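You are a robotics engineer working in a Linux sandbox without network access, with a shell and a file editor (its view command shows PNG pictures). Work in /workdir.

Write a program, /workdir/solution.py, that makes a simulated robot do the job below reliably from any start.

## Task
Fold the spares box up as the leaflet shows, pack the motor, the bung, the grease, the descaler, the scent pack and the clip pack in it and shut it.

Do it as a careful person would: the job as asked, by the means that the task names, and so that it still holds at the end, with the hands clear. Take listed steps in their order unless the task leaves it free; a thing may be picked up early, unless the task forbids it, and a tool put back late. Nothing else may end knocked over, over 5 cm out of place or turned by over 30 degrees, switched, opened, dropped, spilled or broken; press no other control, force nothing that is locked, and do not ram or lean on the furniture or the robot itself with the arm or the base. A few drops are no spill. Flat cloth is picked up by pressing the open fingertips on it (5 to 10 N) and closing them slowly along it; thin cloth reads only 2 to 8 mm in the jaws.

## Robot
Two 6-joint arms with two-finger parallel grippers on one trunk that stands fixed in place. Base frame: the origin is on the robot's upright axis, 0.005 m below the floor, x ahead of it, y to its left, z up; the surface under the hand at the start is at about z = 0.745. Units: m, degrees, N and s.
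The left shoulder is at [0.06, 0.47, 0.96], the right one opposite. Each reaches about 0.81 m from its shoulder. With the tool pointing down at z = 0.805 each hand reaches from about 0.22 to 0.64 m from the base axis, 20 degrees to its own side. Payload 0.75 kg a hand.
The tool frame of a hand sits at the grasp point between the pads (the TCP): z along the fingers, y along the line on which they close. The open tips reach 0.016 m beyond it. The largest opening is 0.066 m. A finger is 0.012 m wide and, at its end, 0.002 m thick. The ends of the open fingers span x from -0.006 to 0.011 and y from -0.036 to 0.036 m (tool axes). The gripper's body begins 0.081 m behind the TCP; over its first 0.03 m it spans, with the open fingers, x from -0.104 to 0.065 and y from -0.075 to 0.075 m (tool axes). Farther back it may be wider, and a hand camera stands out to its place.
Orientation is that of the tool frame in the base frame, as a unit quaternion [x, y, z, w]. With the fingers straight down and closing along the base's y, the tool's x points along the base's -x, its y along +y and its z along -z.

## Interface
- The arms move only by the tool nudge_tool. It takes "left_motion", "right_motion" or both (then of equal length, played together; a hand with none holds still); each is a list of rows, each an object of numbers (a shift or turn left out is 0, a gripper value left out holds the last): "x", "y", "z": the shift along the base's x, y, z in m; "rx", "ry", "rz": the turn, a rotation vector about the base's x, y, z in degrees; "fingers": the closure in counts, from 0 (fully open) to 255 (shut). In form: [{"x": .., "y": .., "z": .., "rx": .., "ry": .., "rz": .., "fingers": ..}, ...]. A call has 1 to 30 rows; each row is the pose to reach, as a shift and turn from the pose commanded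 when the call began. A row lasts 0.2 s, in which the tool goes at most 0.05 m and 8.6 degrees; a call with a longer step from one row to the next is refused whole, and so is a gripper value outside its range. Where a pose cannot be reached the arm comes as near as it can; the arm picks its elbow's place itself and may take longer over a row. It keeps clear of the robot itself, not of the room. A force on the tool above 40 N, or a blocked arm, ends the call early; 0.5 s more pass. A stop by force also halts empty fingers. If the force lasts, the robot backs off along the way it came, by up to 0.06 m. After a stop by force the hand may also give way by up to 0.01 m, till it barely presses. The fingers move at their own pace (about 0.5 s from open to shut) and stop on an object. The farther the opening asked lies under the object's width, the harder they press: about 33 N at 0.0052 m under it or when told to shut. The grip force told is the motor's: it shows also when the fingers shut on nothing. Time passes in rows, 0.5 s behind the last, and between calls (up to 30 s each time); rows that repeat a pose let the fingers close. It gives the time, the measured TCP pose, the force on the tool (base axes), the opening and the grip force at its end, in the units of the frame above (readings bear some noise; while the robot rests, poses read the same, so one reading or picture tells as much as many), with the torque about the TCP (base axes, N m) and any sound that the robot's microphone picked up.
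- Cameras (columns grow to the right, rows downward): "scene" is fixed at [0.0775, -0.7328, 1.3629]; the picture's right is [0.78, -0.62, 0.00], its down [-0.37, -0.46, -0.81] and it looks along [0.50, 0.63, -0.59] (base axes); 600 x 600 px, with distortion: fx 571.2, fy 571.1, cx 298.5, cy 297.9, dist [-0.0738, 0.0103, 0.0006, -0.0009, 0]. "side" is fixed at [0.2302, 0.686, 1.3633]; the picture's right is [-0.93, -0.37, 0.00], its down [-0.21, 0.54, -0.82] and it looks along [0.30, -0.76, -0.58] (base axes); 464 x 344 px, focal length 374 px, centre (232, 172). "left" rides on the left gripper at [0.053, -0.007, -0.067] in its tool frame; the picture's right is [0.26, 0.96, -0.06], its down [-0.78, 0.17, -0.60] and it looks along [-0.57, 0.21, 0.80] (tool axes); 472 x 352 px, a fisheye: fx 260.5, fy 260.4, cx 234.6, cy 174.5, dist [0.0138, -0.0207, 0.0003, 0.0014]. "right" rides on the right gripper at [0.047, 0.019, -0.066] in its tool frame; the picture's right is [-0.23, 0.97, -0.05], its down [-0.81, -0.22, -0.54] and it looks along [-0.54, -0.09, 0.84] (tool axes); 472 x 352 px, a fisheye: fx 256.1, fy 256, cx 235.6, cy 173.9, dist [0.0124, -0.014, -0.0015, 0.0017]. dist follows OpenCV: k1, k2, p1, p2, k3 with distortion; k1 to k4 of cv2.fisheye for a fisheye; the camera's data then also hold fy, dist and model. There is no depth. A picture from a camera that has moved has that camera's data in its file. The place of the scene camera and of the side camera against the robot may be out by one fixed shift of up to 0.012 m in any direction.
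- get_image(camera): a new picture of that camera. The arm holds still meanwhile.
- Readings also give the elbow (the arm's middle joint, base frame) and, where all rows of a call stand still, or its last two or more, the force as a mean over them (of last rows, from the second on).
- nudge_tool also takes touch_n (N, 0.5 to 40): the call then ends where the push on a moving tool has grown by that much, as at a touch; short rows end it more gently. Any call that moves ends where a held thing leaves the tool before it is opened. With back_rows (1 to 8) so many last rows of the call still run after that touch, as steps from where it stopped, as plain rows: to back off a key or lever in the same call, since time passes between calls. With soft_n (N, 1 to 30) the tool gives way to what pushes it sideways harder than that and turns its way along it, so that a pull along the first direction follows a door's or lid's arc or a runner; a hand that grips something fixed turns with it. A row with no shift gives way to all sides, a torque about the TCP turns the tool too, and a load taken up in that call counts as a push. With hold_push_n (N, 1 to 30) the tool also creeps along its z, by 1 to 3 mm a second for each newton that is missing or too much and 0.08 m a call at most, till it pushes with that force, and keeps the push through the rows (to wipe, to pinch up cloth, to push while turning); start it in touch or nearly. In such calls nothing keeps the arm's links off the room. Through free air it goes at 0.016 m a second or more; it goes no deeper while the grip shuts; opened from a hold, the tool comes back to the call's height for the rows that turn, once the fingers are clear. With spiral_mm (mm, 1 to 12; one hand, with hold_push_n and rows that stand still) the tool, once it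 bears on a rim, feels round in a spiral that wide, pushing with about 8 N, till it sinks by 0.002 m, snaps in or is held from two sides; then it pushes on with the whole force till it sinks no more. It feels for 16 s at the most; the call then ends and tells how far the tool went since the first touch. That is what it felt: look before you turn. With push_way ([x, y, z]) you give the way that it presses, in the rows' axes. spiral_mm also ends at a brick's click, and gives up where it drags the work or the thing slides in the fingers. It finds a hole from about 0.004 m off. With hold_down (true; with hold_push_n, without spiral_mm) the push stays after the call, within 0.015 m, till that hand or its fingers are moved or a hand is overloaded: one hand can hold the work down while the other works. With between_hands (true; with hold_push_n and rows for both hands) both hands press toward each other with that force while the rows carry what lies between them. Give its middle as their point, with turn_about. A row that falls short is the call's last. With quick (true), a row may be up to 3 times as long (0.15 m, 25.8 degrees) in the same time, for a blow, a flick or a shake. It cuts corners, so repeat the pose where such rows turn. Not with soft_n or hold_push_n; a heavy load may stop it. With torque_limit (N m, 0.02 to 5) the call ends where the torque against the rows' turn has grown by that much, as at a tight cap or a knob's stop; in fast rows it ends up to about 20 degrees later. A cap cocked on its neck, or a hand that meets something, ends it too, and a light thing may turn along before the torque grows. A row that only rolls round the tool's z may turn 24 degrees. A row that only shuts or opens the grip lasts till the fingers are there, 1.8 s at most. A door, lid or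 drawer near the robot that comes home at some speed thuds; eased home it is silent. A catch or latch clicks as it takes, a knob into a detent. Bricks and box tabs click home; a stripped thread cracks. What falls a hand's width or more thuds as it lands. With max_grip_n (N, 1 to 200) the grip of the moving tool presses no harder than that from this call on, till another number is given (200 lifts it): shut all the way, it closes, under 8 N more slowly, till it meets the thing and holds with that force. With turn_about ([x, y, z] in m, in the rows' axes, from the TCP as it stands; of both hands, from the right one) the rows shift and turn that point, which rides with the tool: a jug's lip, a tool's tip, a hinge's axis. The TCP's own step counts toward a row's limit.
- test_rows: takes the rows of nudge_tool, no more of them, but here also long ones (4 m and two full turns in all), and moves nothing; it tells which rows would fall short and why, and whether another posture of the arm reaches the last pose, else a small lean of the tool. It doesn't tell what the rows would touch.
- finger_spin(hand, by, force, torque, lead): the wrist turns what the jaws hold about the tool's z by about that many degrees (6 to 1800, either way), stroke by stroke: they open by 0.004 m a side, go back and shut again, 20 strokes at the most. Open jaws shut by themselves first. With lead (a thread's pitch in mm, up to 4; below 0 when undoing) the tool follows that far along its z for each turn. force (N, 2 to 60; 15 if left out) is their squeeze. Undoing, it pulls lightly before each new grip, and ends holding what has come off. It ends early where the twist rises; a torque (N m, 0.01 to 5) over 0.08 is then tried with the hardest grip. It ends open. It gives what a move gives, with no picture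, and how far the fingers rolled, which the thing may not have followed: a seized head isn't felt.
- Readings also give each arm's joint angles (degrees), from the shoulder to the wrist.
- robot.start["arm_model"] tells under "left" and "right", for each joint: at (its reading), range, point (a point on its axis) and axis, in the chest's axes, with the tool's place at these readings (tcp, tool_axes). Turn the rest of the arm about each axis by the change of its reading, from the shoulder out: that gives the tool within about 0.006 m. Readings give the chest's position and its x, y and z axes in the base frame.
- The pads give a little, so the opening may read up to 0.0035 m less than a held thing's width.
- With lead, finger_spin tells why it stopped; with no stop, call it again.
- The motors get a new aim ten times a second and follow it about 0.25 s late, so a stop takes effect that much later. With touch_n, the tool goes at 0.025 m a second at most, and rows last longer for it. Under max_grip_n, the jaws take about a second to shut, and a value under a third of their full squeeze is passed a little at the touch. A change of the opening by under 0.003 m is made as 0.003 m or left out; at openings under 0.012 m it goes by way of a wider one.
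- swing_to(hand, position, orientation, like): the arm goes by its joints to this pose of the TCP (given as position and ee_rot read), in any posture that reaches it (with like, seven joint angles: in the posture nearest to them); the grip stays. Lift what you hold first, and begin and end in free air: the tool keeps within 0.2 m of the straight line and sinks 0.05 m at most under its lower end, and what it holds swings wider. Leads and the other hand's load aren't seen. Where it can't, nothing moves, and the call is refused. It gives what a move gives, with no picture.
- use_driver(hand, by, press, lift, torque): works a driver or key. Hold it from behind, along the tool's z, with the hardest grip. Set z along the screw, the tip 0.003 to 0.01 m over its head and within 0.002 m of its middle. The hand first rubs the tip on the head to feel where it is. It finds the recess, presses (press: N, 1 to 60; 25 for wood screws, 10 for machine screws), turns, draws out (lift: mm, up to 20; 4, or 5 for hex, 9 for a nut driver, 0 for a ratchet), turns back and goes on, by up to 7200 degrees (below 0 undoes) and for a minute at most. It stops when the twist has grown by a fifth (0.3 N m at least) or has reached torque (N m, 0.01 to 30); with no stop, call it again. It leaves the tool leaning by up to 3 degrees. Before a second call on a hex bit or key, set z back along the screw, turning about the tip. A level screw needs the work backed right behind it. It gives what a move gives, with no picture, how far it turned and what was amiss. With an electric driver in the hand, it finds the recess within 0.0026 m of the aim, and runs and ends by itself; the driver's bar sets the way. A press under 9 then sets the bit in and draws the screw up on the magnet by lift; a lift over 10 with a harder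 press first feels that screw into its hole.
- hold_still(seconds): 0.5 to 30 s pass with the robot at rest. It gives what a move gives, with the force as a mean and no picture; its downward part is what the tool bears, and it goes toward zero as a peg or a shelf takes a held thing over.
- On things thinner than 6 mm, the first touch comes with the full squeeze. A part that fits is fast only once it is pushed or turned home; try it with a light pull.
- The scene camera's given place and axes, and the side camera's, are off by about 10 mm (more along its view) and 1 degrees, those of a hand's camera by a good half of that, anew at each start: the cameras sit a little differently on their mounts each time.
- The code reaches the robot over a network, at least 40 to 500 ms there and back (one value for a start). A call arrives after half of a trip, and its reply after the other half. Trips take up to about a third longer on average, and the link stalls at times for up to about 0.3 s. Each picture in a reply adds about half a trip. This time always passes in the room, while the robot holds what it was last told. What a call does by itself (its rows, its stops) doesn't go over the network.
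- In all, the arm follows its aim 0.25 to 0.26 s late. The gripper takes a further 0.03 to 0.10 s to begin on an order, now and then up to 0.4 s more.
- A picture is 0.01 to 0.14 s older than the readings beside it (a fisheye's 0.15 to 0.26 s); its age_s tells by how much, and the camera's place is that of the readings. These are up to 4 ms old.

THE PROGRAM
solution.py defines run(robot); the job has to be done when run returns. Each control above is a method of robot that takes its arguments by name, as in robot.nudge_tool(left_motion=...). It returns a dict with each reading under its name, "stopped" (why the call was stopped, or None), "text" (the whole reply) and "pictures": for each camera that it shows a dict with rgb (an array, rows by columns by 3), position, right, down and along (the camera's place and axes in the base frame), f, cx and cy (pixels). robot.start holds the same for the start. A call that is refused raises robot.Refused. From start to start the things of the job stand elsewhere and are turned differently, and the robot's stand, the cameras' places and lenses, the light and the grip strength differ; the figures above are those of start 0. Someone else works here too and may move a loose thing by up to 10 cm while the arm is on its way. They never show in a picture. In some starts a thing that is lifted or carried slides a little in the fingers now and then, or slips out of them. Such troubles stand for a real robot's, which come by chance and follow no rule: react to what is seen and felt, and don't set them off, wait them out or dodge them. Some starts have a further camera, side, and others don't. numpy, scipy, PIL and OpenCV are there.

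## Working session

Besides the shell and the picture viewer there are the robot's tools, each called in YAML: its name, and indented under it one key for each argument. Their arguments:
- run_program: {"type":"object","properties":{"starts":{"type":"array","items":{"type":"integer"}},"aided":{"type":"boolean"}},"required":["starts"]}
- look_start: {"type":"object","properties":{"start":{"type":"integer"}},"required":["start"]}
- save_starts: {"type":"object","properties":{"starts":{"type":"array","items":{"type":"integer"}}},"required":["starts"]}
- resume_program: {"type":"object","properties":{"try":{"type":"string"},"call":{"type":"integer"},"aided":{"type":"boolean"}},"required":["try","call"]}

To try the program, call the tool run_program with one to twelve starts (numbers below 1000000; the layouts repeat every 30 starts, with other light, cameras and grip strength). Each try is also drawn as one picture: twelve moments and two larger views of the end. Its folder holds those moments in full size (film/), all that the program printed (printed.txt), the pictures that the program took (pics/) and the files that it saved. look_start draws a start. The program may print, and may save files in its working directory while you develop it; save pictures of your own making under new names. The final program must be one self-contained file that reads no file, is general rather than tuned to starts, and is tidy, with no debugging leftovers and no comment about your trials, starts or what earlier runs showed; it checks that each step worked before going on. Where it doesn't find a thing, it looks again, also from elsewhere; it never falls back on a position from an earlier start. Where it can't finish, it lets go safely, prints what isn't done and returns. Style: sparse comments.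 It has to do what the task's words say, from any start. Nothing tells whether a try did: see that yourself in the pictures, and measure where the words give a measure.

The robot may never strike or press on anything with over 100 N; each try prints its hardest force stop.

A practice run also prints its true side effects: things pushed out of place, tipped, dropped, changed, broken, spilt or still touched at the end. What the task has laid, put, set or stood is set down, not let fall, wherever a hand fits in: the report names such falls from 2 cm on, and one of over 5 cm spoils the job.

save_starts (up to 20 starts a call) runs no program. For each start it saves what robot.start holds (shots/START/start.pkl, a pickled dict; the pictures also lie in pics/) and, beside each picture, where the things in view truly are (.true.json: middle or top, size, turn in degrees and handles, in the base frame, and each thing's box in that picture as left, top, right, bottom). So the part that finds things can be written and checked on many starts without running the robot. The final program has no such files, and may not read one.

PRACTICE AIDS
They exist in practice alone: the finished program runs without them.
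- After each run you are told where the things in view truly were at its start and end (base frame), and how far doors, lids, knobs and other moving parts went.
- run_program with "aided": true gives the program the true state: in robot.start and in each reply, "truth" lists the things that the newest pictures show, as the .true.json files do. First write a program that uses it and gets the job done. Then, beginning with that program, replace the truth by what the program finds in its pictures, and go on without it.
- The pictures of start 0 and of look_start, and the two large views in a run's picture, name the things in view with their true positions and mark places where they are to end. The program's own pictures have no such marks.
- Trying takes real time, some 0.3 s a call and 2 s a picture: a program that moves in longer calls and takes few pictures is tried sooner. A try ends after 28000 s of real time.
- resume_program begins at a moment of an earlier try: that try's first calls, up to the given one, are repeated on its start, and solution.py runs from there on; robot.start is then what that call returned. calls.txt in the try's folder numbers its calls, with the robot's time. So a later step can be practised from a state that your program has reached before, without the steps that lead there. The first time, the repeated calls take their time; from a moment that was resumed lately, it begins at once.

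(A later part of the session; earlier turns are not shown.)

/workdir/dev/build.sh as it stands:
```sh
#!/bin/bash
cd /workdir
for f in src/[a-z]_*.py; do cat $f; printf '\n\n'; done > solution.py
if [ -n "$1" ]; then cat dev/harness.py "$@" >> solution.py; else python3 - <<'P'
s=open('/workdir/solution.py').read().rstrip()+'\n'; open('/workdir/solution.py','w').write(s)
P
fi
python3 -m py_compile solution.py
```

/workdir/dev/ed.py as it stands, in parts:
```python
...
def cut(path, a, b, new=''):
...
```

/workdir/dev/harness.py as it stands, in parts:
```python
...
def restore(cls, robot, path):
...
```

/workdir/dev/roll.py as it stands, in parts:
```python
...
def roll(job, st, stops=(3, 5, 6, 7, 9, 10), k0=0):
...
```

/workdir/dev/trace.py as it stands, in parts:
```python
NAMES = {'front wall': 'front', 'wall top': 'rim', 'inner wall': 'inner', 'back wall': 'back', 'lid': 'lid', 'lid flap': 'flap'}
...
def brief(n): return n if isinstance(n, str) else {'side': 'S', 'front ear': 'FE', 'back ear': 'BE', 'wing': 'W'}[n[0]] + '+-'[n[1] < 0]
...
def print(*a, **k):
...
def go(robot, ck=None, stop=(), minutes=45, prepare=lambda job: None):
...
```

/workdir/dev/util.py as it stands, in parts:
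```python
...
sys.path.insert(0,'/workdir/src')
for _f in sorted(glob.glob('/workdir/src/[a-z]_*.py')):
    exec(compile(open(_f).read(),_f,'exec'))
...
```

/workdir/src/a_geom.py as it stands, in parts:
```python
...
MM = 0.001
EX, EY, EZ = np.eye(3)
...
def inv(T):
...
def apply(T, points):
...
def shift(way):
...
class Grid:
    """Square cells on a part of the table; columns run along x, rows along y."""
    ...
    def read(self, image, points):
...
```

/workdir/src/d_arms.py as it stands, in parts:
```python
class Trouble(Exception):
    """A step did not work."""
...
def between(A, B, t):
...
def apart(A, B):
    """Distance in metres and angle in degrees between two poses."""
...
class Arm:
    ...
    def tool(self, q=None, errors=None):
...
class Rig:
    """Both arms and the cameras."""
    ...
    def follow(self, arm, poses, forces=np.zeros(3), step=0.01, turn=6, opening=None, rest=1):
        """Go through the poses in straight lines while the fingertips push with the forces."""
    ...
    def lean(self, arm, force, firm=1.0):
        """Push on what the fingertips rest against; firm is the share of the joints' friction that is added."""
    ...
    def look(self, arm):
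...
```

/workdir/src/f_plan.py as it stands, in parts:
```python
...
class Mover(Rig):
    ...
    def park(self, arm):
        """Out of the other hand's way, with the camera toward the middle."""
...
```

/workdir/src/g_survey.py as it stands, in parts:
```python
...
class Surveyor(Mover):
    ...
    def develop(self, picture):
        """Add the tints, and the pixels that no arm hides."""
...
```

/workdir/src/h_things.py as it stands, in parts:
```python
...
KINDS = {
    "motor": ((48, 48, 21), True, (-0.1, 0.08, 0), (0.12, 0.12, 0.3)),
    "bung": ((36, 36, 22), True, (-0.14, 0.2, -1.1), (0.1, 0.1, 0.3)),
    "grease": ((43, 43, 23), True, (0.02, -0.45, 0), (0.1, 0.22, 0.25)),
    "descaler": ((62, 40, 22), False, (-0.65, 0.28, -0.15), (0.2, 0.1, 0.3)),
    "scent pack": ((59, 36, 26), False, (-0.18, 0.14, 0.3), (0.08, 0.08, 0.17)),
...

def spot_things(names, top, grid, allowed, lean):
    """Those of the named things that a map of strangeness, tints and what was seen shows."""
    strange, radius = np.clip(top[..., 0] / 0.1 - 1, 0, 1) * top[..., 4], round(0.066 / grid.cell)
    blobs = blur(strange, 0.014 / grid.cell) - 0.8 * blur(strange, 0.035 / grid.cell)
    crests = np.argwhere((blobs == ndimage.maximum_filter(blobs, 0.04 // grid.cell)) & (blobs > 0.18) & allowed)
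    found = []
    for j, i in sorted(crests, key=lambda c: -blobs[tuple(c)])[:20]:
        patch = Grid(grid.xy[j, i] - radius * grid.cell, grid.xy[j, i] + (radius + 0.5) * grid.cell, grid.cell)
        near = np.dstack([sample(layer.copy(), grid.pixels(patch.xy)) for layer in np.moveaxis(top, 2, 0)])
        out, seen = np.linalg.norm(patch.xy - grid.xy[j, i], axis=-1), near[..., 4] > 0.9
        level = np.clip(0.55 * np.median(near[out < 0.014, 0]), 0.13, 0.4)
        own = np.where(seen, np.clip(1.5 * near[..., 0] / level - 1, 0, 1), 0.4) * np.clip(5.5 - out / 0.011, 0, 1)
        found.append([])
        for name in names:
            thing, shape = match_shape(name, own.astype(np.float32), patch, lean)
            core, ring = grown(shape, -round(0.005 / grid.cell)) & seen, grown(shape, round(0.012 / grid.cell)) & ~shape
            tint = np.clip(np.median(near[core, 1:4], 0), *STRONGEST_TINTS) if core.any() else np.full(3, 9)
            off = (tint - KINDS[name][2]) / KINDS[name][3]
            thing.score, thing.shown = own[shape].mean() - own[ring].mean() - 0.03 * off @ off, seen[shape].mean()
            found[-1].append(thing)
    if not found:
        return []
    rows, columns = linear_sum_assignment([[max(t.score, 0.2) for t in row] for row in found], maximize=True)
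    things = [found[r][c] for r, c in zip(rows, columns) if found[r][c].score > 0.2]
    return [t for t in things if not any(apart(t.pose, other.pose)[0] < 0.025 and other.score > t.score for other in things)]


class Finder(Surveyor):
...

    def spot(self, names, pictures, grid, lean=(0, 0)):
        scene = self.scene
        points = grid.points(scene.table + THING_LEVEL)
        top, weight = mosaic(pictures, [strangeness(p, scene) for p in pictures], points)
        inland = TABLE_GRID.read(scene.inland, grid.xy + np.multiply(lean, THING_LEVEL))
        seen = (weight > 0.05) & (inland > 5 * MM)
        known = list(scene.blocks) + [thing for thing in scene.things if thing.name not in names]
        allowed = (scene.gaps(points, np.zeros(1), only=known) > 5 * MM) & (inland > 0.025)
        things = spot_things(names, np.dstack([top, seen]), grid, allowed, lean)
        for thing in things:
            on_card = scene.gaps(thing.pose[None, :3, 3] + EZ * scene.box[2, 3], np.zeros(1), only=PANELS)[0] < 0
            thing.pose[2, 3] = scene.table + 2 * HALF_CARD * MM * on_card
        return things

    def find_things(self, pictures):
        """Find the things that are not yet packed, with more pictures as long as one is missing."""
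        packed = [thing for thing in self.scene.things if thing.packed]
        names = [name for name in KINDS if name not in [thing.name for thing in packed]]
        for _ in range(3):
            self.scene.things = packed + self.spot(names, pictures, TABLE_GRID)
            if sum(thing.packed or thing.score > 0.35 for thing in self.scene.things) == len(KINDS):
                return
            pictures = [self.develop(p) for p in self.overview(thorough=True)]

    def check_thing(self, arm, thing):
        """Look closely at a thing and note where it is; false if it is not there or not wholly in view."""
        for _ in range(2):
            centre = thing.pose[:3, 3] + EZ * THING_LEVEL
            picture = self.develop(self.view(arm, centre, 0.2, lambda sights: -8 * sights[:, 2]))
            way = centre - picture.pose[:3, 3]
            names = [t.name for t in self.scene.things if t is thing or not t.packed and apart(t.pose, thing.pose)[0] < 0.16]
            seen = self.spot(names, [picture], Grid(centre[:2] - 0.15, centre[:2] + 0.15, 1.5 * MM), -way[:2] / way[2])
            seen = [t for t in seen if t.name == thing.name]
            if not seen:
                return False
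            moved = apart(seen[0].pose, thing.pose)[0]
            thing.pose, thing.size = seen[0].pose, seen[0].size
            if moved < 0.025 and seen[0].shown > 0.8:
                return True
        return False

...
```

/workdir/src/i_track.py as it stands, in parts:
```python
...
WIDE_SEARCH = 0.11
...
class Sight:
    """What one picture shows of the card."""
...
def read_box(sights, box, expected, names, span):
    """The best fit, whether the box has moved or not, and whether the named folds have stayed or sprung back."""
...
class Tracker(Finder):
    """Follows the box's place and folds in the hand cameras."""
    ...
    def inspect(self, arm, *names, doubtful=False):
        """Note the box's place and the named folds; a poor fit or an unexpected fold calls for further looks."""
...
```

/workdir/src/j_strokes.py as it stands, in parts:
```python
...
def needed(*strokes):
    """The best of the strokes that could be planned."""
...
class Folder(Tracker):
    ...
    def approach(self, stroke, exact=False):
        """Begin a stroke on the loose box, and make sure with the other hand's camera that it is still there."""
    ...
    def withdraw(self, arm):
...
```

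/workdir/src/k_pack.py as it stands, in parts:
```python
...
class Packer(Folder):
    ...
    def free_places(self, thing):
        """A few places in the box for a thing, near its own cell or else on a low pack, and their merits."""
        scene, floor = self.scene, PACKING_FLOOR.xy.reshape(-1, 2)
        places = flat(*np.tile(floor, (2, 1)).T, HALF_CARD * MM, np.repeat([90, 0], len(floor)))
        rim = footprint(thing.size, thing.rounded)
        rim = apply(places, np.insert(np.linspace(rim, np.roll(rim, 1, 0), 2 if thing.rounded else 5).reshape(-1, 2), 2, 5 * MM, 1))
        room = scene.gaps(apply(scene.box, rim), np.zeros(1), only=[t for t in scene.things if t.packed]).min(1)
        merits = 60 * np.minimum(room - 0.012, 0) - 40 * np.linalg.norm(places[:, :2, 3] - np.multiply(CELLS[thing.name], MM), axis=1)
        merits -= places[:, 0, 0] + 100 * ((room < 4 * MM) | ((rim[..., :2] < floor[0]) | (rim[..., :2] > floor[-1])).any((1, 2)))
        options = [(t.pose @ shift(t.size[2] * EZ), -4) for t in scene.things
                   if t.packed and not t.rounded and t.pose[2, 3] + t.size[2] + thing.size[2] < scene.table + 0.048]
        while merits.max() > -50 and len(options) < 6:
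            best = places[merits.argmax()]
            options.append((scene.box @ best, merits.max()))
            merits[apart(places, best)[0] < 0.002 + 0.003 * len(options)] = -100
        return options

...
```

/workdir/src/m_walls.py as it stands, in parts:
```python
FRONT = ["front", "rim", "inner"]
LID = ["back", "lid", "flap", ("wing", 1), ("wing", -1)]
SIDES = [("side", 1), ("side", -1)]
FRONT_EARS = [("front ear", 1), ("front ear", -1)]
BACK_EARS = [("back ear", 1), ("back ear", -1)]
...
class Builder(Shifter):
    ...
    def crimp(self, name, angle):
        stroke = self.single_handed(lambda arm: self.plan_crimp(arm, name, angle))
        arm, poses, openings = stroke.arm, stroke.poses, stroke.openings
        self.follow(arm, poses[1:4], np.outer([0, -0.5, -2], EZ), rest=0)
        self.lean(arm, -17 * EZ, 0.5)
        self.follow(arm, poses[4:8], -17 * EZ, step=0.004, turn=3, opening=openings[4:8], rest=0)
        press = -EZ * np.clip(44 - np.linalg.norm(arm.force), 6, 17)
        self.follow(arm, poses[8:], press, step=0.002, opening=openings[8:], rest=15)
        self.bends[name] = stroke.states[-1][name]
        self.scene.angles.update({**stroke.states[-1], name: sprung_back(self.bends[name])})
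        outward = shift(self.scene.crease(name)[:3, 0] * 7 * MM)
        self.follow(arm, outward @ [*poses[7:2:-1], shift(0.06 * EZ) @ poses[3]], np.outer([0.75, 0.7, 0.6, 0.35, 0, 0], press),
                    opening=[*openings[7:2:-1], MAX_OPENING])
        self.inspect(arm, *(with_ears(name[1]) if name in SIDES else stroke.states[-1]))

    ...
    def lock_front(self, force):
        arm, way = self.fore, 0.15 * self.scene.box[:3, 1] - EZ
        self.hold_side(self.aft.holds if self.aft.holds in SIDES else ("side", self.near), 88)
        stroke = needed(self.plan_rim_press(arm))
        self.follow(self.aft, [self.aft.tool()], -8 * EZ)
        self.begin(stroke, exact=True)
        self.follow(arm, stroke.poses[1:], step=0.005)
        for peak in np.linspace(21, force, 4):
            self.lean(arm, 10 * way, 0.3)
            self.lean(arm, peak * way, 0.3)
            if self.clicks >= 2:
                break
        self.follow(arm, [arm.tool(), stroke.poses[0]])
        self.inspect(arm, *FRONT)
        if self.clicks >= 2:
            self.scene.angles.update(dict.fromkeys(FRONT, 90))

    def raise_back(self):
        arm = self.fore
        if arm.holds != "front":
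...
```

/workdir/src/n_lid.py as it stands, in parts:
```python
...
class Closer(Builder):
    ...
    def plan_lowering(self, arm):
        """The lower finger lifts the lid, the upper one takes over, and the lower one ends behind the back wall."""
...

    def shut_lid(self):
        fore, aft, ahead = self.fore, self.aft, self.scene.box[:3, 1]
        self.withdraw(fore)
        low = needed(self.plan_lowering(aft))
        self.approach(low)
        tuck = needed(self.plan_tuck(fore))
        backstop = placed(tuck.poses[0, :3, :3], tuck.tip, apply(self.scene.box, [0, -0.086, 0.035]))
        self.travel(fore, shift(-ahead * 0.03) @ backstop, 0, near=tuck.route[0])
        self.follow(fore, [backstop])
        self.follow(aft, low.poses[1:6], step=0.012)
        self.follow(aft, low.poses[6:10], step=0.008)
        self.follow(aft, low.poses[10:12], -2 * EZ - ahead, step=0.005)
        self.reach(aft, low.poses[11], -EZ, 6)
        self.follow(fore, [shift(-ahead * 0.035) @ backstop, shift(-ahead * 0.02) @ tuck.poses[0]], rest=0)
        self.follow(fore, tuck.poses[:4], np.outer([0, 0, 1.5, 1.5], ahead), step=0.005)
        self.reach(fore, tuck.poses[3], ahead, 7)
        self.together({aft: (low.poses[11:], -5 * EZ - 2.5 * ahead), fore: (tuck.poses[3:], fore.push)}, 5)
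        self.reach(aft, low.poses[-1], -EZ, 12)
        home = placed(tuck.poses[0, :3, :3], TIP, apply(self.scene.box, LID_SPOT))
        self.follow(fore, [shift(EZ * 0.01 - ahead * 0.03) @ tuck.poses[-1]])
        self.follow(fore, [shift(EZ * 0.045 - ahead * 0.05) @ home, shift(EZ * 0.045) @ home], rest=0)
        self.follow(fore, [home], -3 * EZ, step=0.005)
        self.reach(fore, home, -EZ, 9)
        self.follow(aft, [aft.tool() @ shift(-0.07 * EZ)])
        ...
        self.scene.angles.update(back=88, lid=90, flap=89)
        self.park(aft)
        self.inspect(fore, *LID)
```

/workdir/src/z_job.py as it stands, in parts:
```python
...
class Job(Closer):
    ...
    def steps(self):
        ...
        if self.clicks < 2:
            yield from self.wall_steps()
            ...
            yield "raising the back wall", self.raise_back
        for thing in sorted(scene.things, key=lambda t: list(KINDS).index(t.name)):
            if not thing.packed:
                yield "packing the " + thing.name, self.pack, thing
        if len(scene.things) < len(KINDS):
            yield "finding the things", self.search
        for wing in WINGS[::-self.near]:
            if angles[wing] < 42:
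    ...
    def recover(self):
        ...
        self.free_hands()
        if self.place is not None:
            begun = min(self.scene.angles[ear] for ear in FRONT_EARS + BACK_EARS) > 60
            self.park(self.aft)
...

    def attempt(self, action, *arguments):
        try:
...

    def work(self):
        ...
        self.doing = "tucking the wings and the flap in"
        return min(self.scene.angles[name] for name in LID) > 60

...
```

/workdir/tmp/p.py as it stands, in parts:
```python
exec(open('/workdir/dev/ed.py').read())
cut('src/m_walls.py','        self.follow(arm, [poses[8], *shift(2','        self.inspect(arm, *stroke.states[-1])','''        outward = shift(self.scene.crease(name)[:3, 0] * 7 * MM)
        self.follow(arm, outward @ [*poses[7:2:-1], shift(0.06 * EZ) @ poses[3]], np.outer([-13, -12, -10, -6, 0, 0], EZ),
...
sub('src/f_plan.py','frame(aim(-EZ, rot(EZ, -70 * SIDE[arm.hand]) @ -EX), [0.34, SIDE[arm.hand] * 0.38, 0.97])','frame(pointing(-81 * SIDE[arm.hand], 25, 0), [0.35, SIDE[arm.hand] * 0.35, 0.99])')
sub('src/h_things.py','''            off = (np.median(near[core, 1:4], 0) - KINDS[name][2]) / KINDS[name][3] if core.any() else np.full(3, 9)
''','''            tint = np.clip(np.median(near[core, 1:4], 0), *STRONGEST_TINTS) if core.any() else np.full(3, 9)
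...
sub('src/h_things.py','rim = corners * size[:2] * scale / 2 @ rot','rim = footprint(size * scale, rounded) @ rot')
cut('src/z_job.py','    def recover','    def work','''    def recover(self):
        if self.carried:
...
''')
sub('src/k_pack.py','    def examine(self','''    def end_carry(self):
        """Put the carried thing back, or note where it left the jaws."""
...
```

```bash
cd /workdir && python3 dev/tips.py 073_start89 687 693 716 | cut -c1-110; echo; python3 dev/tips.py 073_start87 610 616 638 | cut -c1-110
```

```text
693 t2076 l 30 [ -5.  69. 235.] [ -4.7  78.7 169.8] z [-17 -97 -15] o65.9 g0.0 [-7  6  2] 
694 t2078 l 3 [ -4.   48.6 240.8] [ -3.8  53.4 175. ] z [-17 -98  -7] o65.9 g0.1 [-6  4  2] 
695 t2083 l 22 [ -1.9  72.5 100. ] [ -1.8 116.2  50.6] z [-17 -74 -65] o65.9 g0.0 [-5  5  2] 
696 t2086 l 11 [-1.5 38.  73. ] [-1.5 86.9 28.9] z [-16 -66 -73] o65.9 g0.0 [-5  6  3] 
697 t2088 l 3 [-1.5 37.7 72.9] [-1.5 86.7 28.8] z [-16 -66 -73] o65.9 g0.1 [-5  7  2] 
698 t2089 l 3 [-2.8 35.2 74.5] [-2.7 84.  30.2] z [-17 -66 -73] o65.9 g0.0 [-4  5  3] 
699 t2093 r 12 [  -4.  -111.9  111.6] [  -4.  -111.9  111.6] z [-17  77 -61] o0.0 g19.2 [ 0 -1 -5] 
700 t2096 r 14 [ -4.3 -63.8  89.7] [ -4.3 -63.8  89.7] z [-17  77 -61] o0.0 g19.2 [-4 -6  2] 
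701 t2099 l 10 [-2.6 28.7 60.7] [-2.3 83.9 24.7] z [-17 -54 -83] o65.9 g0.0 [-6 10  7] 
701 t2099 r 10 [ -7.5 -70.5  55.7] [ -7.5 -70.5  55.7] z [-18  77 -61] o0.0 g19.2 [ 0 -3  1] 
702 t2101 l 3 [-2.6 28.8 60.6] [-2.5 84.  24.7] z [-17 -54 -83] o65.9 g0.0 [-4  9  5] 
703 t2102 l 3 [-3.5 26.1 61.5] [-2.9 81.2 25.4] z [-16 -54 -83] o65.9 g0.7 [-1  4  4] 
704 t2104 r 5 [  -6.  -100.5   67.5] [  -6.  -100.5   67.5] z [-17  77 -61] o0.0 g19.0 [ 7  3 -5] 
705 t2107 r 9 [ -0.8 -54.8  97.3] [ -0.8 -54.8  97.3] z [-17  78 -61] o0.0 g19.3 [-7 -5  3] 
706 t2110 r 10 [  1.6 -53.4  56.7] [  1.6 -53.4  56.7] z [-16  78 -61] o0.0 g18.9 [-7 -5 10] 
707 t2111 r 3 [  2.3 -52.3  56. ] [  2.3 -52.3  56. ] z [-16  78 -60] o0.0 g18.8 [-6 -4 12] 
708 t2113 r 3 [  2.6 -52.   55.8] [  2.6 -52.   55.8] z [-16  78 -60] o0.0 g19.0 [-4 -3 12] 
709 t2114 r 3 [  2.5 -51.8  55. ] [  2.5 -51.8  55. ] z [-16  78 -60] o0.0 g19.9 [-4 -2 13] 
710 t2116 r 3 [  2.4 -51.7  54.5] [  2.4 -51.7  54.5] z [-16  78 -60] o0.0 g19.6 [-4 -2 12] 
711 t2118 l 9 [  4.2  61.  117.7] [  5.5 115.9  81.2] z [-16 -54 -82] o65.9 g0.0 [ 7 -6 -3] 
712 t2122 r 11 [  -2.6 -104.1  110.4] [  -2.6 -104.1  110.4] z [-18  77 -61] o0.0 g18.9 [ 7  5 -6] 
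713 t2126 l 19 [-72.7 338.7 229.3] [ -7.3 346.9 229.5] z [  6 -42 -91] o65.9 g0.0 [ 6 -2  1] 
714 t2133 r 30 [ -8.7  10.9 128.6] [-15.4 -54.3 126.8] z [ 32  -1 -95] o65.5 g0.1 [ -5 -10  -1] 
715 t2136 r 6 [-12.9  35.7 154.4] [ -0.1 -28.  162.6] z [ 50  -1 -87] o65.5 g0.0 [-5 -9 -1] 

616 t1696 l 30 [ -4.1  70.4 232.4] [ -3.7  80.1 167.5] z [-17 -97 -15] o65.6 g0.1 [-6  4  1] 
617 t1697 l 3 [ -5.   51.  239.1] [ -5.1  55.8 173.7] z [-17 -98  -7] o65.6 g0.1 [-6  5  2] 
618 t1702 l 22 [-2.4 74.  98.5] [ -2.4 117.5  49.7] z [-17 -73 -66] o65.4 g0.0 [-6  6  3] 
619 t1705 l 11 [ 0.8 40.6 70.7] [ 0.1 89.3 27.2] z [-16 -66 -73] o65.3 g0.1 [-4  8  3] 
620 t1706 l 3 [-0.1 38.4 72.4] [-0.9 87.  28.6] z [-17 -66 -73] o65.4 g0.1 [-4  5  2] 
621 t1707 l 3 [-1.  37.7 73.3] [-1.4 86.3 29.5] z [-17 -66 -73] o65.4 g0.1 [-4  6  2] 
622 t1709 l 3 [-1.2 37.6 73.3] [-1.5 86.2 29.5] z [-17 -66 -73] o65.4 g0.1 [-1  3  2] 
623 t1712 r 12 [  -4.4 -112.8  113.6] [  -4.4 -112.8  113.6] z [-17  78 -61] o0.0 g21.0 [ 0  0 -5] 
624 t1715 r 15 [ -3.5 -64.1  91.5] [ -3.5 -64.1  91.5] z [-17  78 -61] o0.0 g21.2 [-6 -7  2] 
625 t1718 l 10 [-0.9 30.  61.4] [-0.9 84.7 25.3] z [-17 -54 -82] o65.5 g0.0 [-5 10 10] 
625 t1718 r 10 [ -6.5 -69.7  58. ] [ -6.5 -69.7  58. ] z [-18  77 -61] o0.0 g20.8 [ 2 -2  0] 
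626 t1720 r 5 [  -4.7 -100.    70.3] [  -4.7 -100.    70.3] z [-17  78 -61] o0.0 g21.2 [ 6  4 -4] 
627 t1722 r 9 [  1.  -55.1  97.7] [  1.  -55.1  97.7] z [-17  78 -61] o0.0 g21.1 [-6 -5  2] 
628 t1725 r 10 [  1.3 -55.7  51. ] [  1.3 -55.7  51. ] z [-17  78 -61] o0.0 g20.9 [-5 -4  4] 
629 t1726 r 3 [  1.3 -55.7  51. ] [  1.3 -55.7  51. ] z [-17  78 -61] o0.0 g21.3 [-4 -3  4] 
630 t1727 r 3 [  1.3 -55.7  51. ] [  1.3 -55.7  51. ] z [-17  78 -61] o0.0 g20.9 [-3 -2  3] 
631 t1729 r 3 [  0.7 -55.6  51.1] [  0.7 -55.6  51.1] z [-17  78 -61] o0.0 g21.1 [-2 -3  0] 
632 t1730 r 3 [ -0.  -55.4  51. ] [ -0.  -55.4  51. ] z [-17  77 -61] o0.0 g21.3 [-2 -2  0] 
633 t1732 l 9 [ -0.4  60.9 110.7] [  0.6 115.8  75.1] z [-18 -53 -83] o65.5 g0.0 [ 8 -5 -3] 
634 t1735 r 10 [  -1.5 -104.7  111.1] [  -1.5 -104.7  111.1] z [-18  78 -61] o0.0 g21.1 [ 7  4 -5] 
635 t1740 l 19 [-70.4 336.5 229. ] [ -5.4 345.1 228.7] z [  5 -42 -91] o65.5 g0.1 [ 6 -2  1] 
636 t1743 r 14 [-35.6 -51.6 159.8] [-23.6   6.5 188.8] z [-19  47 -86] o66.0 g0.0 [-6 -6 -1] 
638 t1756 r 20 [ 25.7 -10.2 194.8] [ 90.3 -21.1 186.8] z [ -2  50 -87] o66.0 g0.0 [-10  -7  -1] 
```

```bash
cd /workdir && cat dev/ed.py && cat > tmp/e1.py <<'P'
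exec(open('/workdir/dev/ed.py').read())
P
python3 - <<'P'
def sub(f,a,b):
    p='/workdir/src/'+f; s=open(p).read(); assert s.count(a)==1,(f,a,s.count(a)); open(p,'w').write(s.replace(a,b))
sub('h_things.py','''def spot_things(names, top, grid, allowed, lean):
    """Those of the named things that a map of strangeness, tints and what was seen shows."""''','''def spot_things(names, top, grid, allowed, lean, former=()):
    """Those of the named things that a map of strangeness, tints and what was seen shows; former places settle doubts."""''')
sub('h_things.py','''            found[-1].append(thing)
''','''            thing.stayed = any(t.name == name and np.linalg.norm((t.pose - thing.pose)[:2, 3]) < 0.02 for t in former)
            found[-1].append(thing)
''')
sub('h_things.py','''[[max(t.score, 0.2) for t in row] for row in found]''','''[[max(t.score + 0.2 * t.stayed, 0.2) for t in row] for row in found]''')
sub('h_things.py','''grid, allowed, lean)
        for thing in things:''','''grid, allowed, lean, former)
        for thing in things:''')
sub('h_things.py','''def spot(self, names, pictures, grid, lean=(0, 0)):''','''def spot(self, names, pictures, grid, lean=(0, 0), former=()):''')
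sub('h_things.py','''        for _ in range(2):
            centre =''','''        for _ in range(3):
            centre =''')
sub('h_things.py','''            names = [t.name for t in self.scene.things if t is thing or not t.packed and apart(t.pose, thing.pose)[0] < 0.16]
            seen = self.spot(names, [picture], Grid(centre[:2] - 0.15, centre[:2] + 0.15, 1.5 * MM), -way[:2] / way[2])
            seen = [t for t in seen if t.name == thing.name]
''','''            near = [t for t in self.scene.things if t is thing or not t.packed and apart(t.pose, thing.pose)[0] < 0.16]
            grid = Grid(centre[:2] - 0.15, centre[:2] + 0.15, 1.5 * MM)
            seen = [t for t in self.spot([t.name for t in near], [picture], grid, -way[:2] / way[2], near) if t.name == thing.name]
''')
sub('k_pack.py','''        rim = apply(places, np.insert(np.linspace(rim, np.roll(rim, 1, 0), 2 if thing.rounded else 5).reshape(-1, 2), 2, 5 * MM, 1))
''','''        rim = np.vstack([*np.linspace(rim, np.roll(rim, 1, 0), 1 if thing.rounded else 5), (0, 0)])
        rim = apply(places, np.insert(rim, 2, 5 * MM, 1))
''')
sub('z_job.py','''        for thing in sorted(scene.things, key=lambda t: list(KINDS).index(t.name)):
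            if not thing.packed:
                yield "packing the " + thing.name, self.pack, thing
        if len(scene.things) < len(KINDS):
            yield "finding the things", self.search
''','''        found = {thing.name: thing for thing in scene.things}
        for name in KINDS:
            if name not in found:
                yield "finding the " + name, self.search
            elif not found[name].packed:
                yield "packing the " + name, self.pack, found[name]
''')
sub('z_job.py','for name in LID) > 60','for name in LID) > 45')
sub('m_walls.py','''        self.lean(arm, -17 * EZ, 0.5)
        self.follow(arm, poses[4:8], -17 * EZ, step=0.004, turn=3, opening=openings[4:8], rest=0)
        press = -EZ * np.clip(44 - np.linalg.norm(arm.force), 6, 17)
''','''        press = -17 * EZ
        self.lean(arm, press, 0.5)
        for part in (slice(4, 6), slice(6, 7), slice(7, 8)):
            self.follow(arm, poses[part], press, step=0.004, turn=3, opening=openings[part], rest=0)
            press = -EZ * np.clip(27 - np.linalg.norm(arm.force) - press[2], 6, 17)
''')
P
grep -n "confirm" src/*.py; grep -n "def view" -B1 -A32 src/g_survey.py
```

```text
def sub(path, a, b, n=1):
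    path='/workdir/'+path; s=open(path).read(); assert a in s, (path, a); open(path,'w').write(s.replace(a,b) if n==0 else s.replace(a,b,n))
def cut(path, a, b, new=''):
    path='/workdir/'+path; s=open(path).read(); i=s.index(a); j=s.index(b,i+1) if b else len(s); open(path,'w').write(s[:i]+new+s[j:]); return s[i:j]
src/i_track.py:206:    def confirm(self, arm):
src/j_strokes.py:69:        self.confirm(self.other(stroke.arm))
137-
138:    def view(self, arm, target, distance, merit=lambda sights: -4 * sights[:, 2], wanted=None):
139-        """A picture of the target and the wanted points from about that far; merit rates the lines of sight."""
140-        eye = arm.lens()[:3, 3]
141-        sights = ORIENTATIONS @ unit(TIP + 0.008 * EZ - eye)
142-        R, sights = ORIENTATIONS[sights[:, 2] < -0.5], sights[sights[:, 2] < -0.5]
143-        R, sights, spans = np.tile(R, (2, 1, 1)), np.tile(sights, (2, 1)), np.repeat([1, 1.25], len(R))
144-        eyes = target - sights * distance * spans[:, None]
145-        poses = frame(R, eyes - R @ eye)
146-        q, spare = arm.solve(poses)
147-        scores = (merit(sights) - 2.5 * spans - 0.5 * np.abs((q - arm.q) * [2, 2, 2, 1, 1, 1]).max(1) - 0.15 * q[:, 3] ** 2
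148-                  - 100 * (posture_margin(q, spare) < 0.4) - 30 * np.maximum(0, STAND_FRONT - eyes[:, 0]))
149-        best = np.argsort(-scores)[:500]
150-        scores = scores[best] + 100 * np.minimum(self.clearance(arm, q[best], MAX_OPENING), 0.05)
151-        if wanted is not None:
152-            scores += 5 * self.shown(arm, poses[best], wanted)
153-        self.travel(arm, poses[best[scores.argmax()]], MAX_OPENING)
154-        return self.look(arm)
155-
156-    def overview(self, thorough=False):
157-        pictures, spots = [], [(0.6, 0.12), (0.6, 0.42), (0.36, 0.42)] + [(0.38, 0.12)] * thorough
158-        for arm in reversed(self.arms.values()):
159-            self.park(self.other(arm))
160-            for spot in self.random.normal(spots, 0.015):
161-                pictures.append(self.view(arm, np.append(spot * [1, SIDE[arm.hand]], self.scene.table), 0.33))
162-        return pictures
163-
164-    def learn_colours(self, arm, pictures):
165-        """How card and table look to this hand's camera, and which of its pixels the open fingers hide."""
166-        images, tones = [tints(p) for p in pictures], []
167-        for out in (-0.012, 0.015):
168-            points = apply(self.scene.box, OUTLINE[0] + out * OUTLINE[1])
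169-            points = points[points[:, 0] > np.percentile(points[:, 0], 40)]
170-            seen = np.vstack([sample(image, p.project(points)) for p, image in zip(pictures, images)])
```

```bash
cd /workdir && python3 - <<'P'
exec(open('/workdir/dev/ed.py').read())
cut('src/i_track.py','    def confirm(self, arm):',None,'''    def glance(self, arm, *names):
        """The box's place and folds as they seem from where the hand is."""
        scene = self.scene
        box, angles, found = read_box([Sight(self.develop(self.look(arm)), scene)], scene.box, scene.angles, names, WIDE_SEARCH)
        return (box, angles) if found > 0.7 else (scene.box, scene.angles)

    def confirm(self, arm):
        box = self.glance(arm)[0]
        if apart(box, self.scene.box)[0] > 0.01:
            self.scene.box = box
            raise Trouble("the box is not where it was")
''')
sub('src/n_lid.py','''        self.park(aft)
        self.inspect(fore, *LID)''','''        self.watch_lid()
        self.inspect(fore, *LID)''')
sub('src/n_lid.py','''    def shut_lid(self):''','''    def watch_lid(self):
        """See from afar whether the lid has sprung up, before a hand goes over the box."""
        self.park(self.aft)
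        seen, angles = self.glance(self.aft, "back", "lid")[1], self.scene.angles
        if abs(seen["back"] + seen["lid"] - angles["back"] - angles["lid"]) > 20:
            angles.update(back=seen["back"], lid=seen["lid"])

    def shut_lid(self):''')
sub('src/n_lid.py','''        self.follow(aft, low.poses[1:6], step=0.012)
''','''        self.scene.angles["back"] = 50
        self.follow(aft, low.poses[1:6], step=0.012)
''')
sub('src/n_lid.py','''        self.follow(aft, low.poses[10:12], -2''','''        self.scene.angles.update(back=88, lid=66)
        self.follow(aft, low.poses[10:12], -2''')
cut('src/z_job.py','        if self.place is not None:\n            begun','    def attempt','''        if self.clicks >= 2:
            self.watch_lid()
            self.inspect(self.fore, *LID, *BACK_EARS, doubtful=True)
        elif self.place is not None:
            begun = min(self.scene.angles[ear] for ear in FRONT_EARS + BACK_EARS) > 60
            self.park(self.aft)
            self.inspect(self.fore, *SIDES, *BACK_EARS, *(FRONT if begun else FRONT_EARS), doubtful=True)

''')
P
cat dev/x2.py; cat > dev/x3.py <<'P'
def experiment(robot):
    state = dict(n=0)
    _together = Rig.together
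    def together(job, moves, count):
        state['n'] += 1
        if state['n'] == 1:
            job.follow(job.fore, [shift(-job.scene.box[:3, 1] * 0.05) @ job.fore.tool()])
            moves.pop(job.fore)
            _together(job, moves, count)
            job.robot.get_image(camera='scene')
            raise Trouble('test')
        return _together(job, moves, count)
    Rig.together = together
    _glance = Tracker.glance
    def glance(job, arm, *names):
        r = _glance(job, arm, *names)
        if names: print('glance', {n: round(r[1][n]) for n in names})
        return r
    Tracker.glance = glance
    go(robot, ck='073_start96/ck_632.pkl', minutes=25)
P
dev/build.sh dev/trace.py dev/x3.py
```

```text
def experiment(robot):
    job = restore(Job, robot, '071_start66/ck_649.pkl'); job.cameras = ['scene']
    job.scene.angles.update(back=88, lid=90, flap=89)
    for a in job.arms.values(): a.read(robot.start); a.guess_told(); a.asked = a.opening
    def show(tag):
        robot.get_image(camera='scene'); t = robot.truth
        print(tag, job.reply['time_s'], *['%s=%.1f' % (brief(n), t[k]['now']) for k, n in NAMES.items() if k in t and (n in LID or n in BACK_EARS)])
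    show('start')
    job.inspect(job.fore, 'lid', 'back', 'flap'); print({brief(n): round(job.scene.angles[n], 1) for n in LID})
    arm = job.fore; R = job.plan_tuck(arm).poses[0, :3, :3]
    T = placed(R, TIP, apply(job.scene.box, [0, -0.055, 0.053]))
    job.travel(arm, shift(EZ * 0.045) @ T, 0)
    for hold in (0, 4, 20):
        job.follow(arm, [T], -3 * EZ, step=0.005); job.reach(arm, T, -EZ, 9)
        if hold: job.wait(hold)
        show('down %d' % hold)
        job.follow(arm, [shift(EZ * 0.03) @ T], step=0.002 if hold == 20 else 0.01); show('up'); job.wait(20); show('later')
```

resume_program:
  try: "073_start96"
  call: 632

```text
start 96: the program ran to its end; ended at 2790 s after 256 calls; force stops 4, the hardest at 40 N; side effects: none; picture: runs/074_start96/film.png
truly, at the start (base frame, m): spares box middle [0.436, -0.074, 0.741], turned -16.0 degrees; motor middle [0.591, 0.278, 0.754], turned -99.0 degrees; spares box inside top [0.437, -0.072, 0.742], turned -16.0 degrees; bung middle [0.345, 0.268, 0.75], turned -150.0 degrees; grease middle [0.329, -0.358, 0.751], turned 41.0 degrees; descaler middle [0.372, 0.404, 0.751], turned -113.0 degrees; scent pack middle [0.627, -0.24, 0.752], turned 36.0 degrees; clip pack middle [0.424, -0.437, 0.748], turned -45.0 degrees; spares box inner wall middle [0.392, -0.233, 0.741], turned to -0.0 degrees (shut 90.0, open 0.0); spares box wall top middle [0.4, -0.205, 0.741], turned to -0.0 degrees (shut 90.0, open 0.0); spares box front wall middle [0.407, -0.177, 0.741], turned to -0.0 degrees (shut 90.0, open 0.0); spares box left front ear middle [0.295, -0.146, 0.741], turned to -0.0 degrees (shut 90.0, open 0.0); spares box left back ear middle [0.352, 0.06, 0.741], turned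 to 0.0 degrees (shut 90.0, open 0.0); spares box left lid wing middle [0.391, 0.159, 0.741], turned to 0.0 degrees (shut 90.0, open 0.0); spares box right front ear middle [0.52, -0.209, 0.741], turned to -0.0 degrees (shut 90.0, open 0.0); spares box left side middle [0.323, -0.042, 0.741], turned to 0.0 degrees (shut 90.0, open 0.0)
truly, at the end (base frame, m): spares box middle [0.335, -0.267, 0.741], turned -22.0 degrees; motor middle [0.349, -0.226, 0.757], turned 177.0 degrees; spares box inside top [0.336, -0.265, 0.742], turned -22.0 degrees; bung middle [0.406, -0.261, 0.753], turned -2.0 degrees; grease middle [0.279, -0.222, 0.754], turned 162.0 degrees; descaler middle [0.332, -0.287, 0.754], turned -104.0 degrees; scent pack middle [0.387, -0.308, 0.755], turned 72.0 degrees; clip pack middle [0.276, -0.289, 0.751], turned -103.0 degrees; spares box right lid wing middle [0.473, -0.158, 0.834], turned to 89.4 degrees (shut 90.0, open 0.0); spares box lid flap middle [0.407, -0.087, 0.906], turned to 62.0 degrees (shut 90.0, open 0.0); spares box lid middle [0.397, -0.111, 0.822], turned to 44.6 degrees (shut 90.0, open 0.0); spares box right back ear middle [0.422, -0.218, 0.766], turned to 92.0 degrees (shut 90.0, open 0.0); spares box right side middle [0.42, -0.301, 0.766], turned to 91.3 degrees (shut 90.0, open 0.0); spares box back wall middle [0.375, -0.168, 0.748], turned to 16.3 degrees (shut 90.0, open 0.0); spares box left lid wing middle [0.311, -0.093, 0.834], turned to 89.4 degrees (shut 90.0, open 0.0); spares box left back ear middle [0.306, -0.172, 0.766], turned to 92.0 degrees (shut 90.0, open 0.0)
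truly, parts that move: spares box inner wall turns from 90 (shut) to 0 (open) degrees: -0 at the start, -0 to 108.7 on the way, 84.2 at the end; spares box wall top turns from 90 (shut) to 0 (open) degrees: -0 at the start, -0 to 97.7 on the way, 95 at the end; spares box front wall turns from 90 (shut) to 0 (open) degrees: -0 at the start, -2.6 to 90.6 on the way, 89.5 at the end; spares box left front ear turns from 90 (shut) to 0 (open) degrees: -0 at the start, -25.3 to 154.9 on the way, 89.6 at the end; spares box left back ear turns from 90 (shut) to 0 (open) degrees: 0 at the start, -25.1 to 163.9 on the way, 92 at the end; spares box left lid wing turns from 90 (shut) to 0 (open) degrees: 0 at the start, 0 to 157.3 on the way, 89.4 at the end; spares box right front ear turns from 90 (shut) to 0 (open) degrees: -0 at the start, -10.7 to 154.3 on the way, 89.6 at the end; spares box left side turns from 90 (shut) to 0 (open) degrees: 0 at the start, 0 to 145.4 on the way, 91.3 at the end
While shutting the lid: stopped in row 7 (left hand): the force on the tool passed its limit at 40 N (the read
#632 shut_lid  L-0.4 !! stopped in row 7 (left hand): the force on the tool passed its limit at 40  !! [408 9 3] front=90 rim=90 inner=91 back=50 flap=68 S-=90 FE-=89 BE-=93 W-=91 S+=90 FE+=89 BE+=94 W+=90
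glance {'back': 39, 'lid': -20}
#640 recover  [446 -20 3] back=35 lid=-14
#650 drag_box  L-0.0 [399 0 1]
While shutting the lid: test
#661 shut_lid  L-0.4 !! test !! [399 0 1] back=88 lid=66
glance {'back': 50, 'lid': 46}
#675 recover  [398 -3 2] back=50 lid=45 flap=63 BE-=90 BE+=90
glance {'back': 50, 'lid': 54}
#683 shut_lid  L-0.4 f0.80 f0.77 [405 2 2] lid=49 flap=-4
#712 turn_panel flap 135 L-1.8 f0.82 [405 3 2] back=24 flap=39 S-=93
#723 turn_panel flap 135 L-1.3 f0.77 [405 3 2] back=22 lid=44 flap=54
#733 turn_panel flap 135 L-1.1 f0.79 [405 3 2] back=19 flap=63
While shutting the lid: stopped in row 13 (left hand): the force on the tool passed its limit at 40 N (the rea
#743 shut_lid  L-0.4 !! stopped in row 13 (left hand): the force on the tool passed its limit at 40 !! [405 3 2] back=88 lid=66
glance {'back': 19, 'lid': 44}
#752 recover  [426 -1 -5] back=15 lid=46 S+=93
While shutting the lid: stopped in row 2 (left hand): the force on the tool passed its limit at 40 N (the read
#759 shut_lid  L-0.3 f0.84 !! stopped in row 2 (left hand): the force on the tool passed its limit at 40  !! [426 -1 -5] back=88 lid=66
glance {'back': 19, 'lid': 43}
#770 recover  [445 -2 -11] back=15 lid=46 flap=61
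glance {'back': 20, 'lid': 45}
#776 shut_lid  L-0.3 f0.88 f0.38 [415 -94 -13]
While shutting the lid: stopped in row 11 (right hand): the force on the tool passed its limit at 40 N (the re
#809 shut_lid  L-1.1 !! stopped in row 11 (right hand): the force on the tool passed its limit at 4 !! [415 -94 -13] back=88 lid=66
glance {'back': 20, 'lid': 44}
#832 recover  [385 -179 -16] back=17 lid=44 flap=65 BE-=93 W-=88 BE+=93 W+=87
glance {'back': 23, 'lid': 44}
#842 shut_lid  L-1.2 f0.41 [334 -266 -21] flap=61 W+=90
While shutting the lid: there is no room for the hand
#875 shut_lid  !! there is no room for the hand !! [334 -266 -21]
glance {'back': 15, 'lid': 46}
#876 recover  [334 -267 -21]
While shutting the lid: there is no room for the hand
#881 shut_lid  !! there is no room for the hand !! [334 -267 -21]
glance {'back': 15, 'lid': 46}
#883 recover  [334 -267 -21]
halt at 888
end call 888 sim 2789.3
real time 1510
```

```bash
cd /workdir && cat > dev/x4.py <<'P'
def experiment(robot):
    job = restore(Job, robot, '073_start96/ck_632.pkl'); job.cameras = ['scene']
    def show(tag):
        robot.get_image(camera='scene'); t = dict(robot.truth); robot.get_image(camera='left'); t = robot.truth
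        a = job.aft; T = inv(job.scene.box) @ a.tool()
        print(tag, *[apply(T, [.003, s * a.opening / 2, .016]) / MM for s in (1,)], a.force, *['%s=%.1f' % (brief(n), t[k]['now']) for k, n in NAMES.items() if k in t and n in LID[:3]], t['spares box']['centre'])
    self = job
    fore, aft, ahead = self.fore, self.aft, self.scene.box[:3, 1]
    self.withdraw(fore)
    low = needed(self.plan_lowering(aft))
    self.approach(low)
    show('0')
    for k in range(1, 5):
        for t in (0.5, 1):
            self.follow(aft, [between(low.poses[k - 1], low.poses[k], t)], step=0.012, rest=0); show((k, t))
P
dev/build.sh dev/trace.py dev/x4.py
```

```text
(no output)
```

resume_program:
  try: "073_start96"
  call: 632
  aided: true

```text
start 96: the program ran to its end; ended at 1812 s after 29 calls; force stops 0; side effects: spares lid is still touched; picture: runs/075_start96/film.png
truly, at the start (base frame, m): spares box middle [0.436, -0.074, 0.741], turned -16.0 degrees; motor middle [0.591, 0.278, 0.754], turned -99.0 degrees; spares box inside top [0.437, -0.072, 0.742], turned -16.0 degrees; bung middle [0.345, 0.268, 0.75], turned -150.0 degrees; grease middle [0.329, -0.358, 0.751], turned 41.0 degrees; descaler middle [0.372, 0.404, 0.751], turned -113.0 degrees; scent pack middle [0.627, -0.24, 0.752], turned 36.0 degrees; clip pack middle [0.424, -0.437, 0.748], turned -45.0 degrees; spares box inner wall middle [0.392, -0.233, 0.741], turned to -0.0 degrees (shut 90.0, open 0.0); spares box wall top middle [0.4, -0.205, 0.741], turned to -0.0 degrees (shut 90.0, open 0.0); spares box front wall middle [0.407, -0.177, 0.741], turned to -0.0 degrees (shut 90.0, open 0.0); spares box left front ear middle [0.295, -0.146, 0.741], turned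 to -0.0 degrees (shut 90.0, open 0.0); spares box left back ear middle [0.352, 0.06, 0.741], turned to 0.0 degrees (shut 90.0, open 0.0); spares box left lid wing middle [0.391, 0.159, 0.741], turned to 0.0 degrees (shut 90.0, open 0.0); spares box right front ear middle [0.52, -0.209, 0.741], turned to -0.0 degrees (shut 90.0, open 0.0); spares box left side middle [0.323, -0.042, 0.741], turned to 0.0 degrees (shut 90.0, open 0.0)
truly, at the end (base frame, m): spares box middle [0.411, 0.009, 0.741], turned 3.0 degrees; motor middle [0.409, 0.053, 0.757], turned -161.0 degrees; spares box inside top [0.411, 0.01, 0.742], turned 3.0 degrees; bung middle [0.462, 0.047, 0.753], turned 26.0 degrees; grease middle [0.356, 0.039, 0.754], turned 180.0 degrees; descaler middle [0.412, -0.013, 0.754], turned -89.0 degrees; scent pack middle [0.467, -0.016, 0.755], turned 92.0 degrees; clip pack middle [0.361, -0.028, 0.751], turned -89.0 degrees; spares box lid flap middle [0.403, 0.187, 0.93], turned to 67.6 degrees (shut 90.0, open 0.0); spares box lid middle [0.404, 0.16, 0.848], turned to 4.2 degrees (shut 90.0, open 0.0); spares box right lid wing middle [0.491, 0.149, 0.861], turned to 90.8 degrees (shut 90.0, open 0.0); spares box left lid wing middle [0.318, 0.14, 0.861], turned to 89.8 degrees (shut 90.0, open 0.0); spares box back wall middle [0.406, 0.105, 0.762], turned to 54.6 degrees (shut 90.0, open 0.0); spares box right back ear middle [0.471, 0.089, 0.767], turned to 91.8 degrees (shut 90.0, open 0.0); spares box left back ear middle [0.344, 0.083, 0.767], turned to 91.6 degrees (shut 90.0, open 0.0); spares box right side middle [0.503, 0.013, 0.766], turned to 89.1 degrees (shut 90.0, open 0.0)
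truly, parts that move: spares box inner wall turns from 90 (shut) to 0 (open) degrees: -0 at the start, -0 to -0 on the way, -0 at the end; spares box wall top turns from 90 (shut) to 0 (open) degrees: -0 at the start, -0 to 88.8 on the way, 88.8 at the end; spares box front wall turns from 90 (shut) to 0 (open) degrees: -0 at the start, -0 to -0 on the way, -0 at the end; spares box left front ear turns from 90 (shut) to 0 (open) degrees: -0 at the start, -0 to -0 on the way, -0 at the end; spares box left back ear turns from 90 (shut) to 0 (open) degrees: 0 at the start, 0 to 91.6 on the way, 91.6 at the end; spares box left lid wing turns from 90 (shut) to 0 (open) degrees: 0 at the start, 0 to 89.8 on the way, 89.8 at the end; spares box right front ear turns from 90 (shut) to 0 (open) degrees: -0 at the start, -0 to -0 on the way, -0 at the end; spares box left side turns from 90 (shut) to 0 (open) degrees: 0 at the start, 0 to 89.1 on the way, 89.1 at the end
0 [ -4.7 301.8  33.3] [-5.   0.3  3.1] back=10.1 lid=-0.8 flap=67.6 [0.411, 0.009, 0.741]
(1, 0.5) [ -4.5 292.8  15.6] [-4.7  0.9  3.4] back=10.1 lid=-0.8 flap=67.6 [0.411, 0.009, 0.741]
(1, 1) [ -4.1 285.1   1.5] [-7.9  5.1 12.6] back=10.1 lid=-0.8 flap=67.6 [0.411, 0.009, 0.741]
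(2, 0.5) [ -1.9 281.9   1.5] [3.4 4.  0.6] back=10.1 lid=-0.8 flap=67.6 [0.411, 0.009, 0.741]
(2, 1) [ -2.7 271.2   1.6] [-2.9  1.1 -0.1] back=10.1 lid=-0.8 flap=67.6 [0.411, 0.009, 0.741]
(3, 0.5) [ -4.1 259.3  35.1] [ 5.9  0.1 -5.6] back=13.8 lid=-0.8 flap=67.6 [0.411, 0.009, 0.741]
(3, 1) [ -4.5 247.3  71.6] [ 6.8 -0.3 -4.6] back=24.3 lid=-0.2 flap=67.6 [0.411, 0.009, 0.741]
(4, 0.5) [ -4.3 213.6 111.4] [-0.7  1.1 -4.6] back=39.3 lid=1.8 flap=67.6 [0.411, 0.009, 0.741]
(4, 1) [ -4.6 179.4 150.3] [-0.7  1.1 -5.4] back=54.6 lid=4.2 flap=67.6 [0.411, 0.009, 0.741]
real time 34
```

```bash
cd /workdir && cat > dev/x4.py <<'P'
def experiment(robot):
    N = 18
    f = robot._r.nudge_tool
    class R2:
        def __init__(s, r): s.r = r
        def __getattr__(s, n): return getattr(s.r, n)
        def nudge_tool(s, **kw):
            if robot.base + robot.n == 638:
                kw['left_motion'] = kw['left_motion'][:N]
                r = s.r.nudge_tool(**kw); print(r['left_position'], r['left_force'], r['left_wrist_torque'])
                for c in ('scene', 'left', 'right'):
                    r = s.r.get_image(camera=c); cv2.imwrite('v_%s.png' % c, r['pictures'][c]['rgb'][..., ::-1])
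                raise Halt
            return s.r.nudge_tool(**kw)
    robot._r = R2(robot._r)
    go(robot, ck='073_start96/ck_632.pkl', minutes=25)
P
dev/build.sh dev/trace.py dev/x4.py
```

```text
(no output)
```

resume_program:
  try: "073_start96"
  call: 632

```text
start 96: the program ran to its end; ended at 1805 s after 9 calls; force stops 0; side effects: spares lid is still touched; picture: runs/076_start96/film.png
truly, at the start (base frame, m): spares box middle [0.436, -0.074, 0.741], turned -16.0 degrees; motor middle [0.591, 0.278, 0.754], turned -99.0 degrees; spares box inside top [0.437, -0.072, 0.742], turned -16.0 degrees; bung middle [0.345, 0.268, 0.75], turned -150.0 degrees; grease middle [0.329, -0.358, 0.751], turned 41.0 degrees; descaler middle [0.372, 0.404, 0.751], turned -113.0 degrees; scent pack middle [0.627, -0.24, 0.752], turned 36.0 degrees; clip pack middle [0.424, -0.437, 0.748], turned -45.0 degrees; spares box inner wall middle [0.392, -0.233, 0.741], turned to -0.0 degrees (shut 90.0, open 0.0); spares box wall top middle [0.4, -0.205, 0.741], turned to -0.0 degrees (shut 90.0, open 0.0); spares box front wall middle [0.407, -0.177, 0.741], turned to -0.0 degrees (shut 90.0, open 0.0); spares box left front ear middle [0.295, -0.146, 0.741], turned to -0.0 degrees (shut 90.0, open 0.0); spares box left back ear middle [0.352, 0.06, 0.741], turned to 0.0 degrees (shut 90.0, open 0.0); spares box left lid wing middle [0.391, 0.159, 0.741], turned to 0.0 degrees (shut 90.0, open 0.0); spares box right front ear middle [0.52, -0.209, 0.741], turned to -0.0 degrees (shut 90.0, open 0.0); spares box left side middle [0.323, -0.042, 0.741], turned to 0.0 degrees (shut 90.0, open 0.0)
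truly, at the end (base frame, m): spares box middle [0.411, 0.009, 0.741], turned 3.0 degrees; motor middle [0.409, 0.053, 0.757], turned -161.0 degrees; spares box inside top [0.411, 0.01, 0.742], turned 3.0 degrees; bung middle [0.462, 0.047, 0.753], turned 26.0 degrees; grease middle [0.356, 0.039, 0.754], turned 180.0 degrees; descaler middle [0.412, -0.013, 0.754], turned -89.0 degrees; scent pack middle [0.467, -0.016, 0.755], turned 92.0 degrees; clip pack middle [0.361, -0.028, 0.751], turned -89.0 degrees; spares box lid flap middle [0.4, 0.233, 0.898], turned to 67.6 degrees (shut 90.0, open 0.0); spares box wall top middle [0.415, -0.07, 0.792], turned to 88.8 degrees (shut 90.0, open 0.0); spares box front wall middle [0.415, -0.073, 0.766], turned to 89.4 degrees (shut 90.0, open 0.0); spares box lid middle [0.403, 0.185, 0.826], turned to 2.1 degrees (shut 90.0, open 0.0); spares box right lid wing middle [0.49, 0.178, 0.843], turned to 90.8 degrees (shut 90.0, open 0.0); spares box left lid wing middle [0.316, 0.17, 0.843], turned to 89.8 degrees (shut 90.0, open 0.0); spares box right side middle [0.503, 0.013, 0.766], turned to 89.1 degrees (shut 90.0, open 0.0); spares box left side middle [0.319, 0.004, 0.766], turned to 89.1 degrees (shut 90.0, open 0.0)
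truly, parts that move: spares box inner wall turns from 90 (shut) to 0 (open) degrees: -0 at the start, -0 to 90.4 on the way, 90.4 at the end; spares box wall top turns from 90 (shut) to 0 (open) degrees: -0 at the start, -0 to 88.8 on the way, 88.8 at the end; spares box front wall turns from 90 (shut) to 0 (open) degrees: -0 at the start, -0 to 89.4 on the way, 89.4 at the end; spares box left front ear turns from 90 (shut) to 0 (open) degrees: -0 at the start, -0 to 89.6 on the way, 89.6 at the end; spares box left back ear turns from 90 (shut) to 0 (open) degrees: 0 at the start, 0 to 91.6 on the way, 91.6 at the end; spares box left lid wing turns from 90 (shut) to 0 (open) degrees: 0 at the start, 0 to 89.8 on the way, 89.8 at the end; spares box right front ear turns from 90 (shut) to 0 (open) degrees: -0 at the start, -0 to 89.6 on the way, 89.6 at the end; spares box left side turns from 90 (shut) to 0 (open) degrees: 0 at the start, 0 to 89.1 on the way, 89.1 at the end
[0.406, 0.2203, 0.8925] [-0.9, 1.4, -5.5] [0.14, -0.12, 0.0]
#632 shut_lid  L-0.4 [408 9 3] front=90 rim=90 inner=91 back=50 flap=68 S-=90 FE-=89 BE-=93 W-=91 S+=90 FE+=89 BE+=94 W+=90
end call 638 sim 1799.5
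real time 19
```

```bash
cd /workdir && sed -i 's/N = 18/N = 27/' dev/x4.py && dev/build.sh dev/trace.py dev/x4.py
```

```text
(no output)
```

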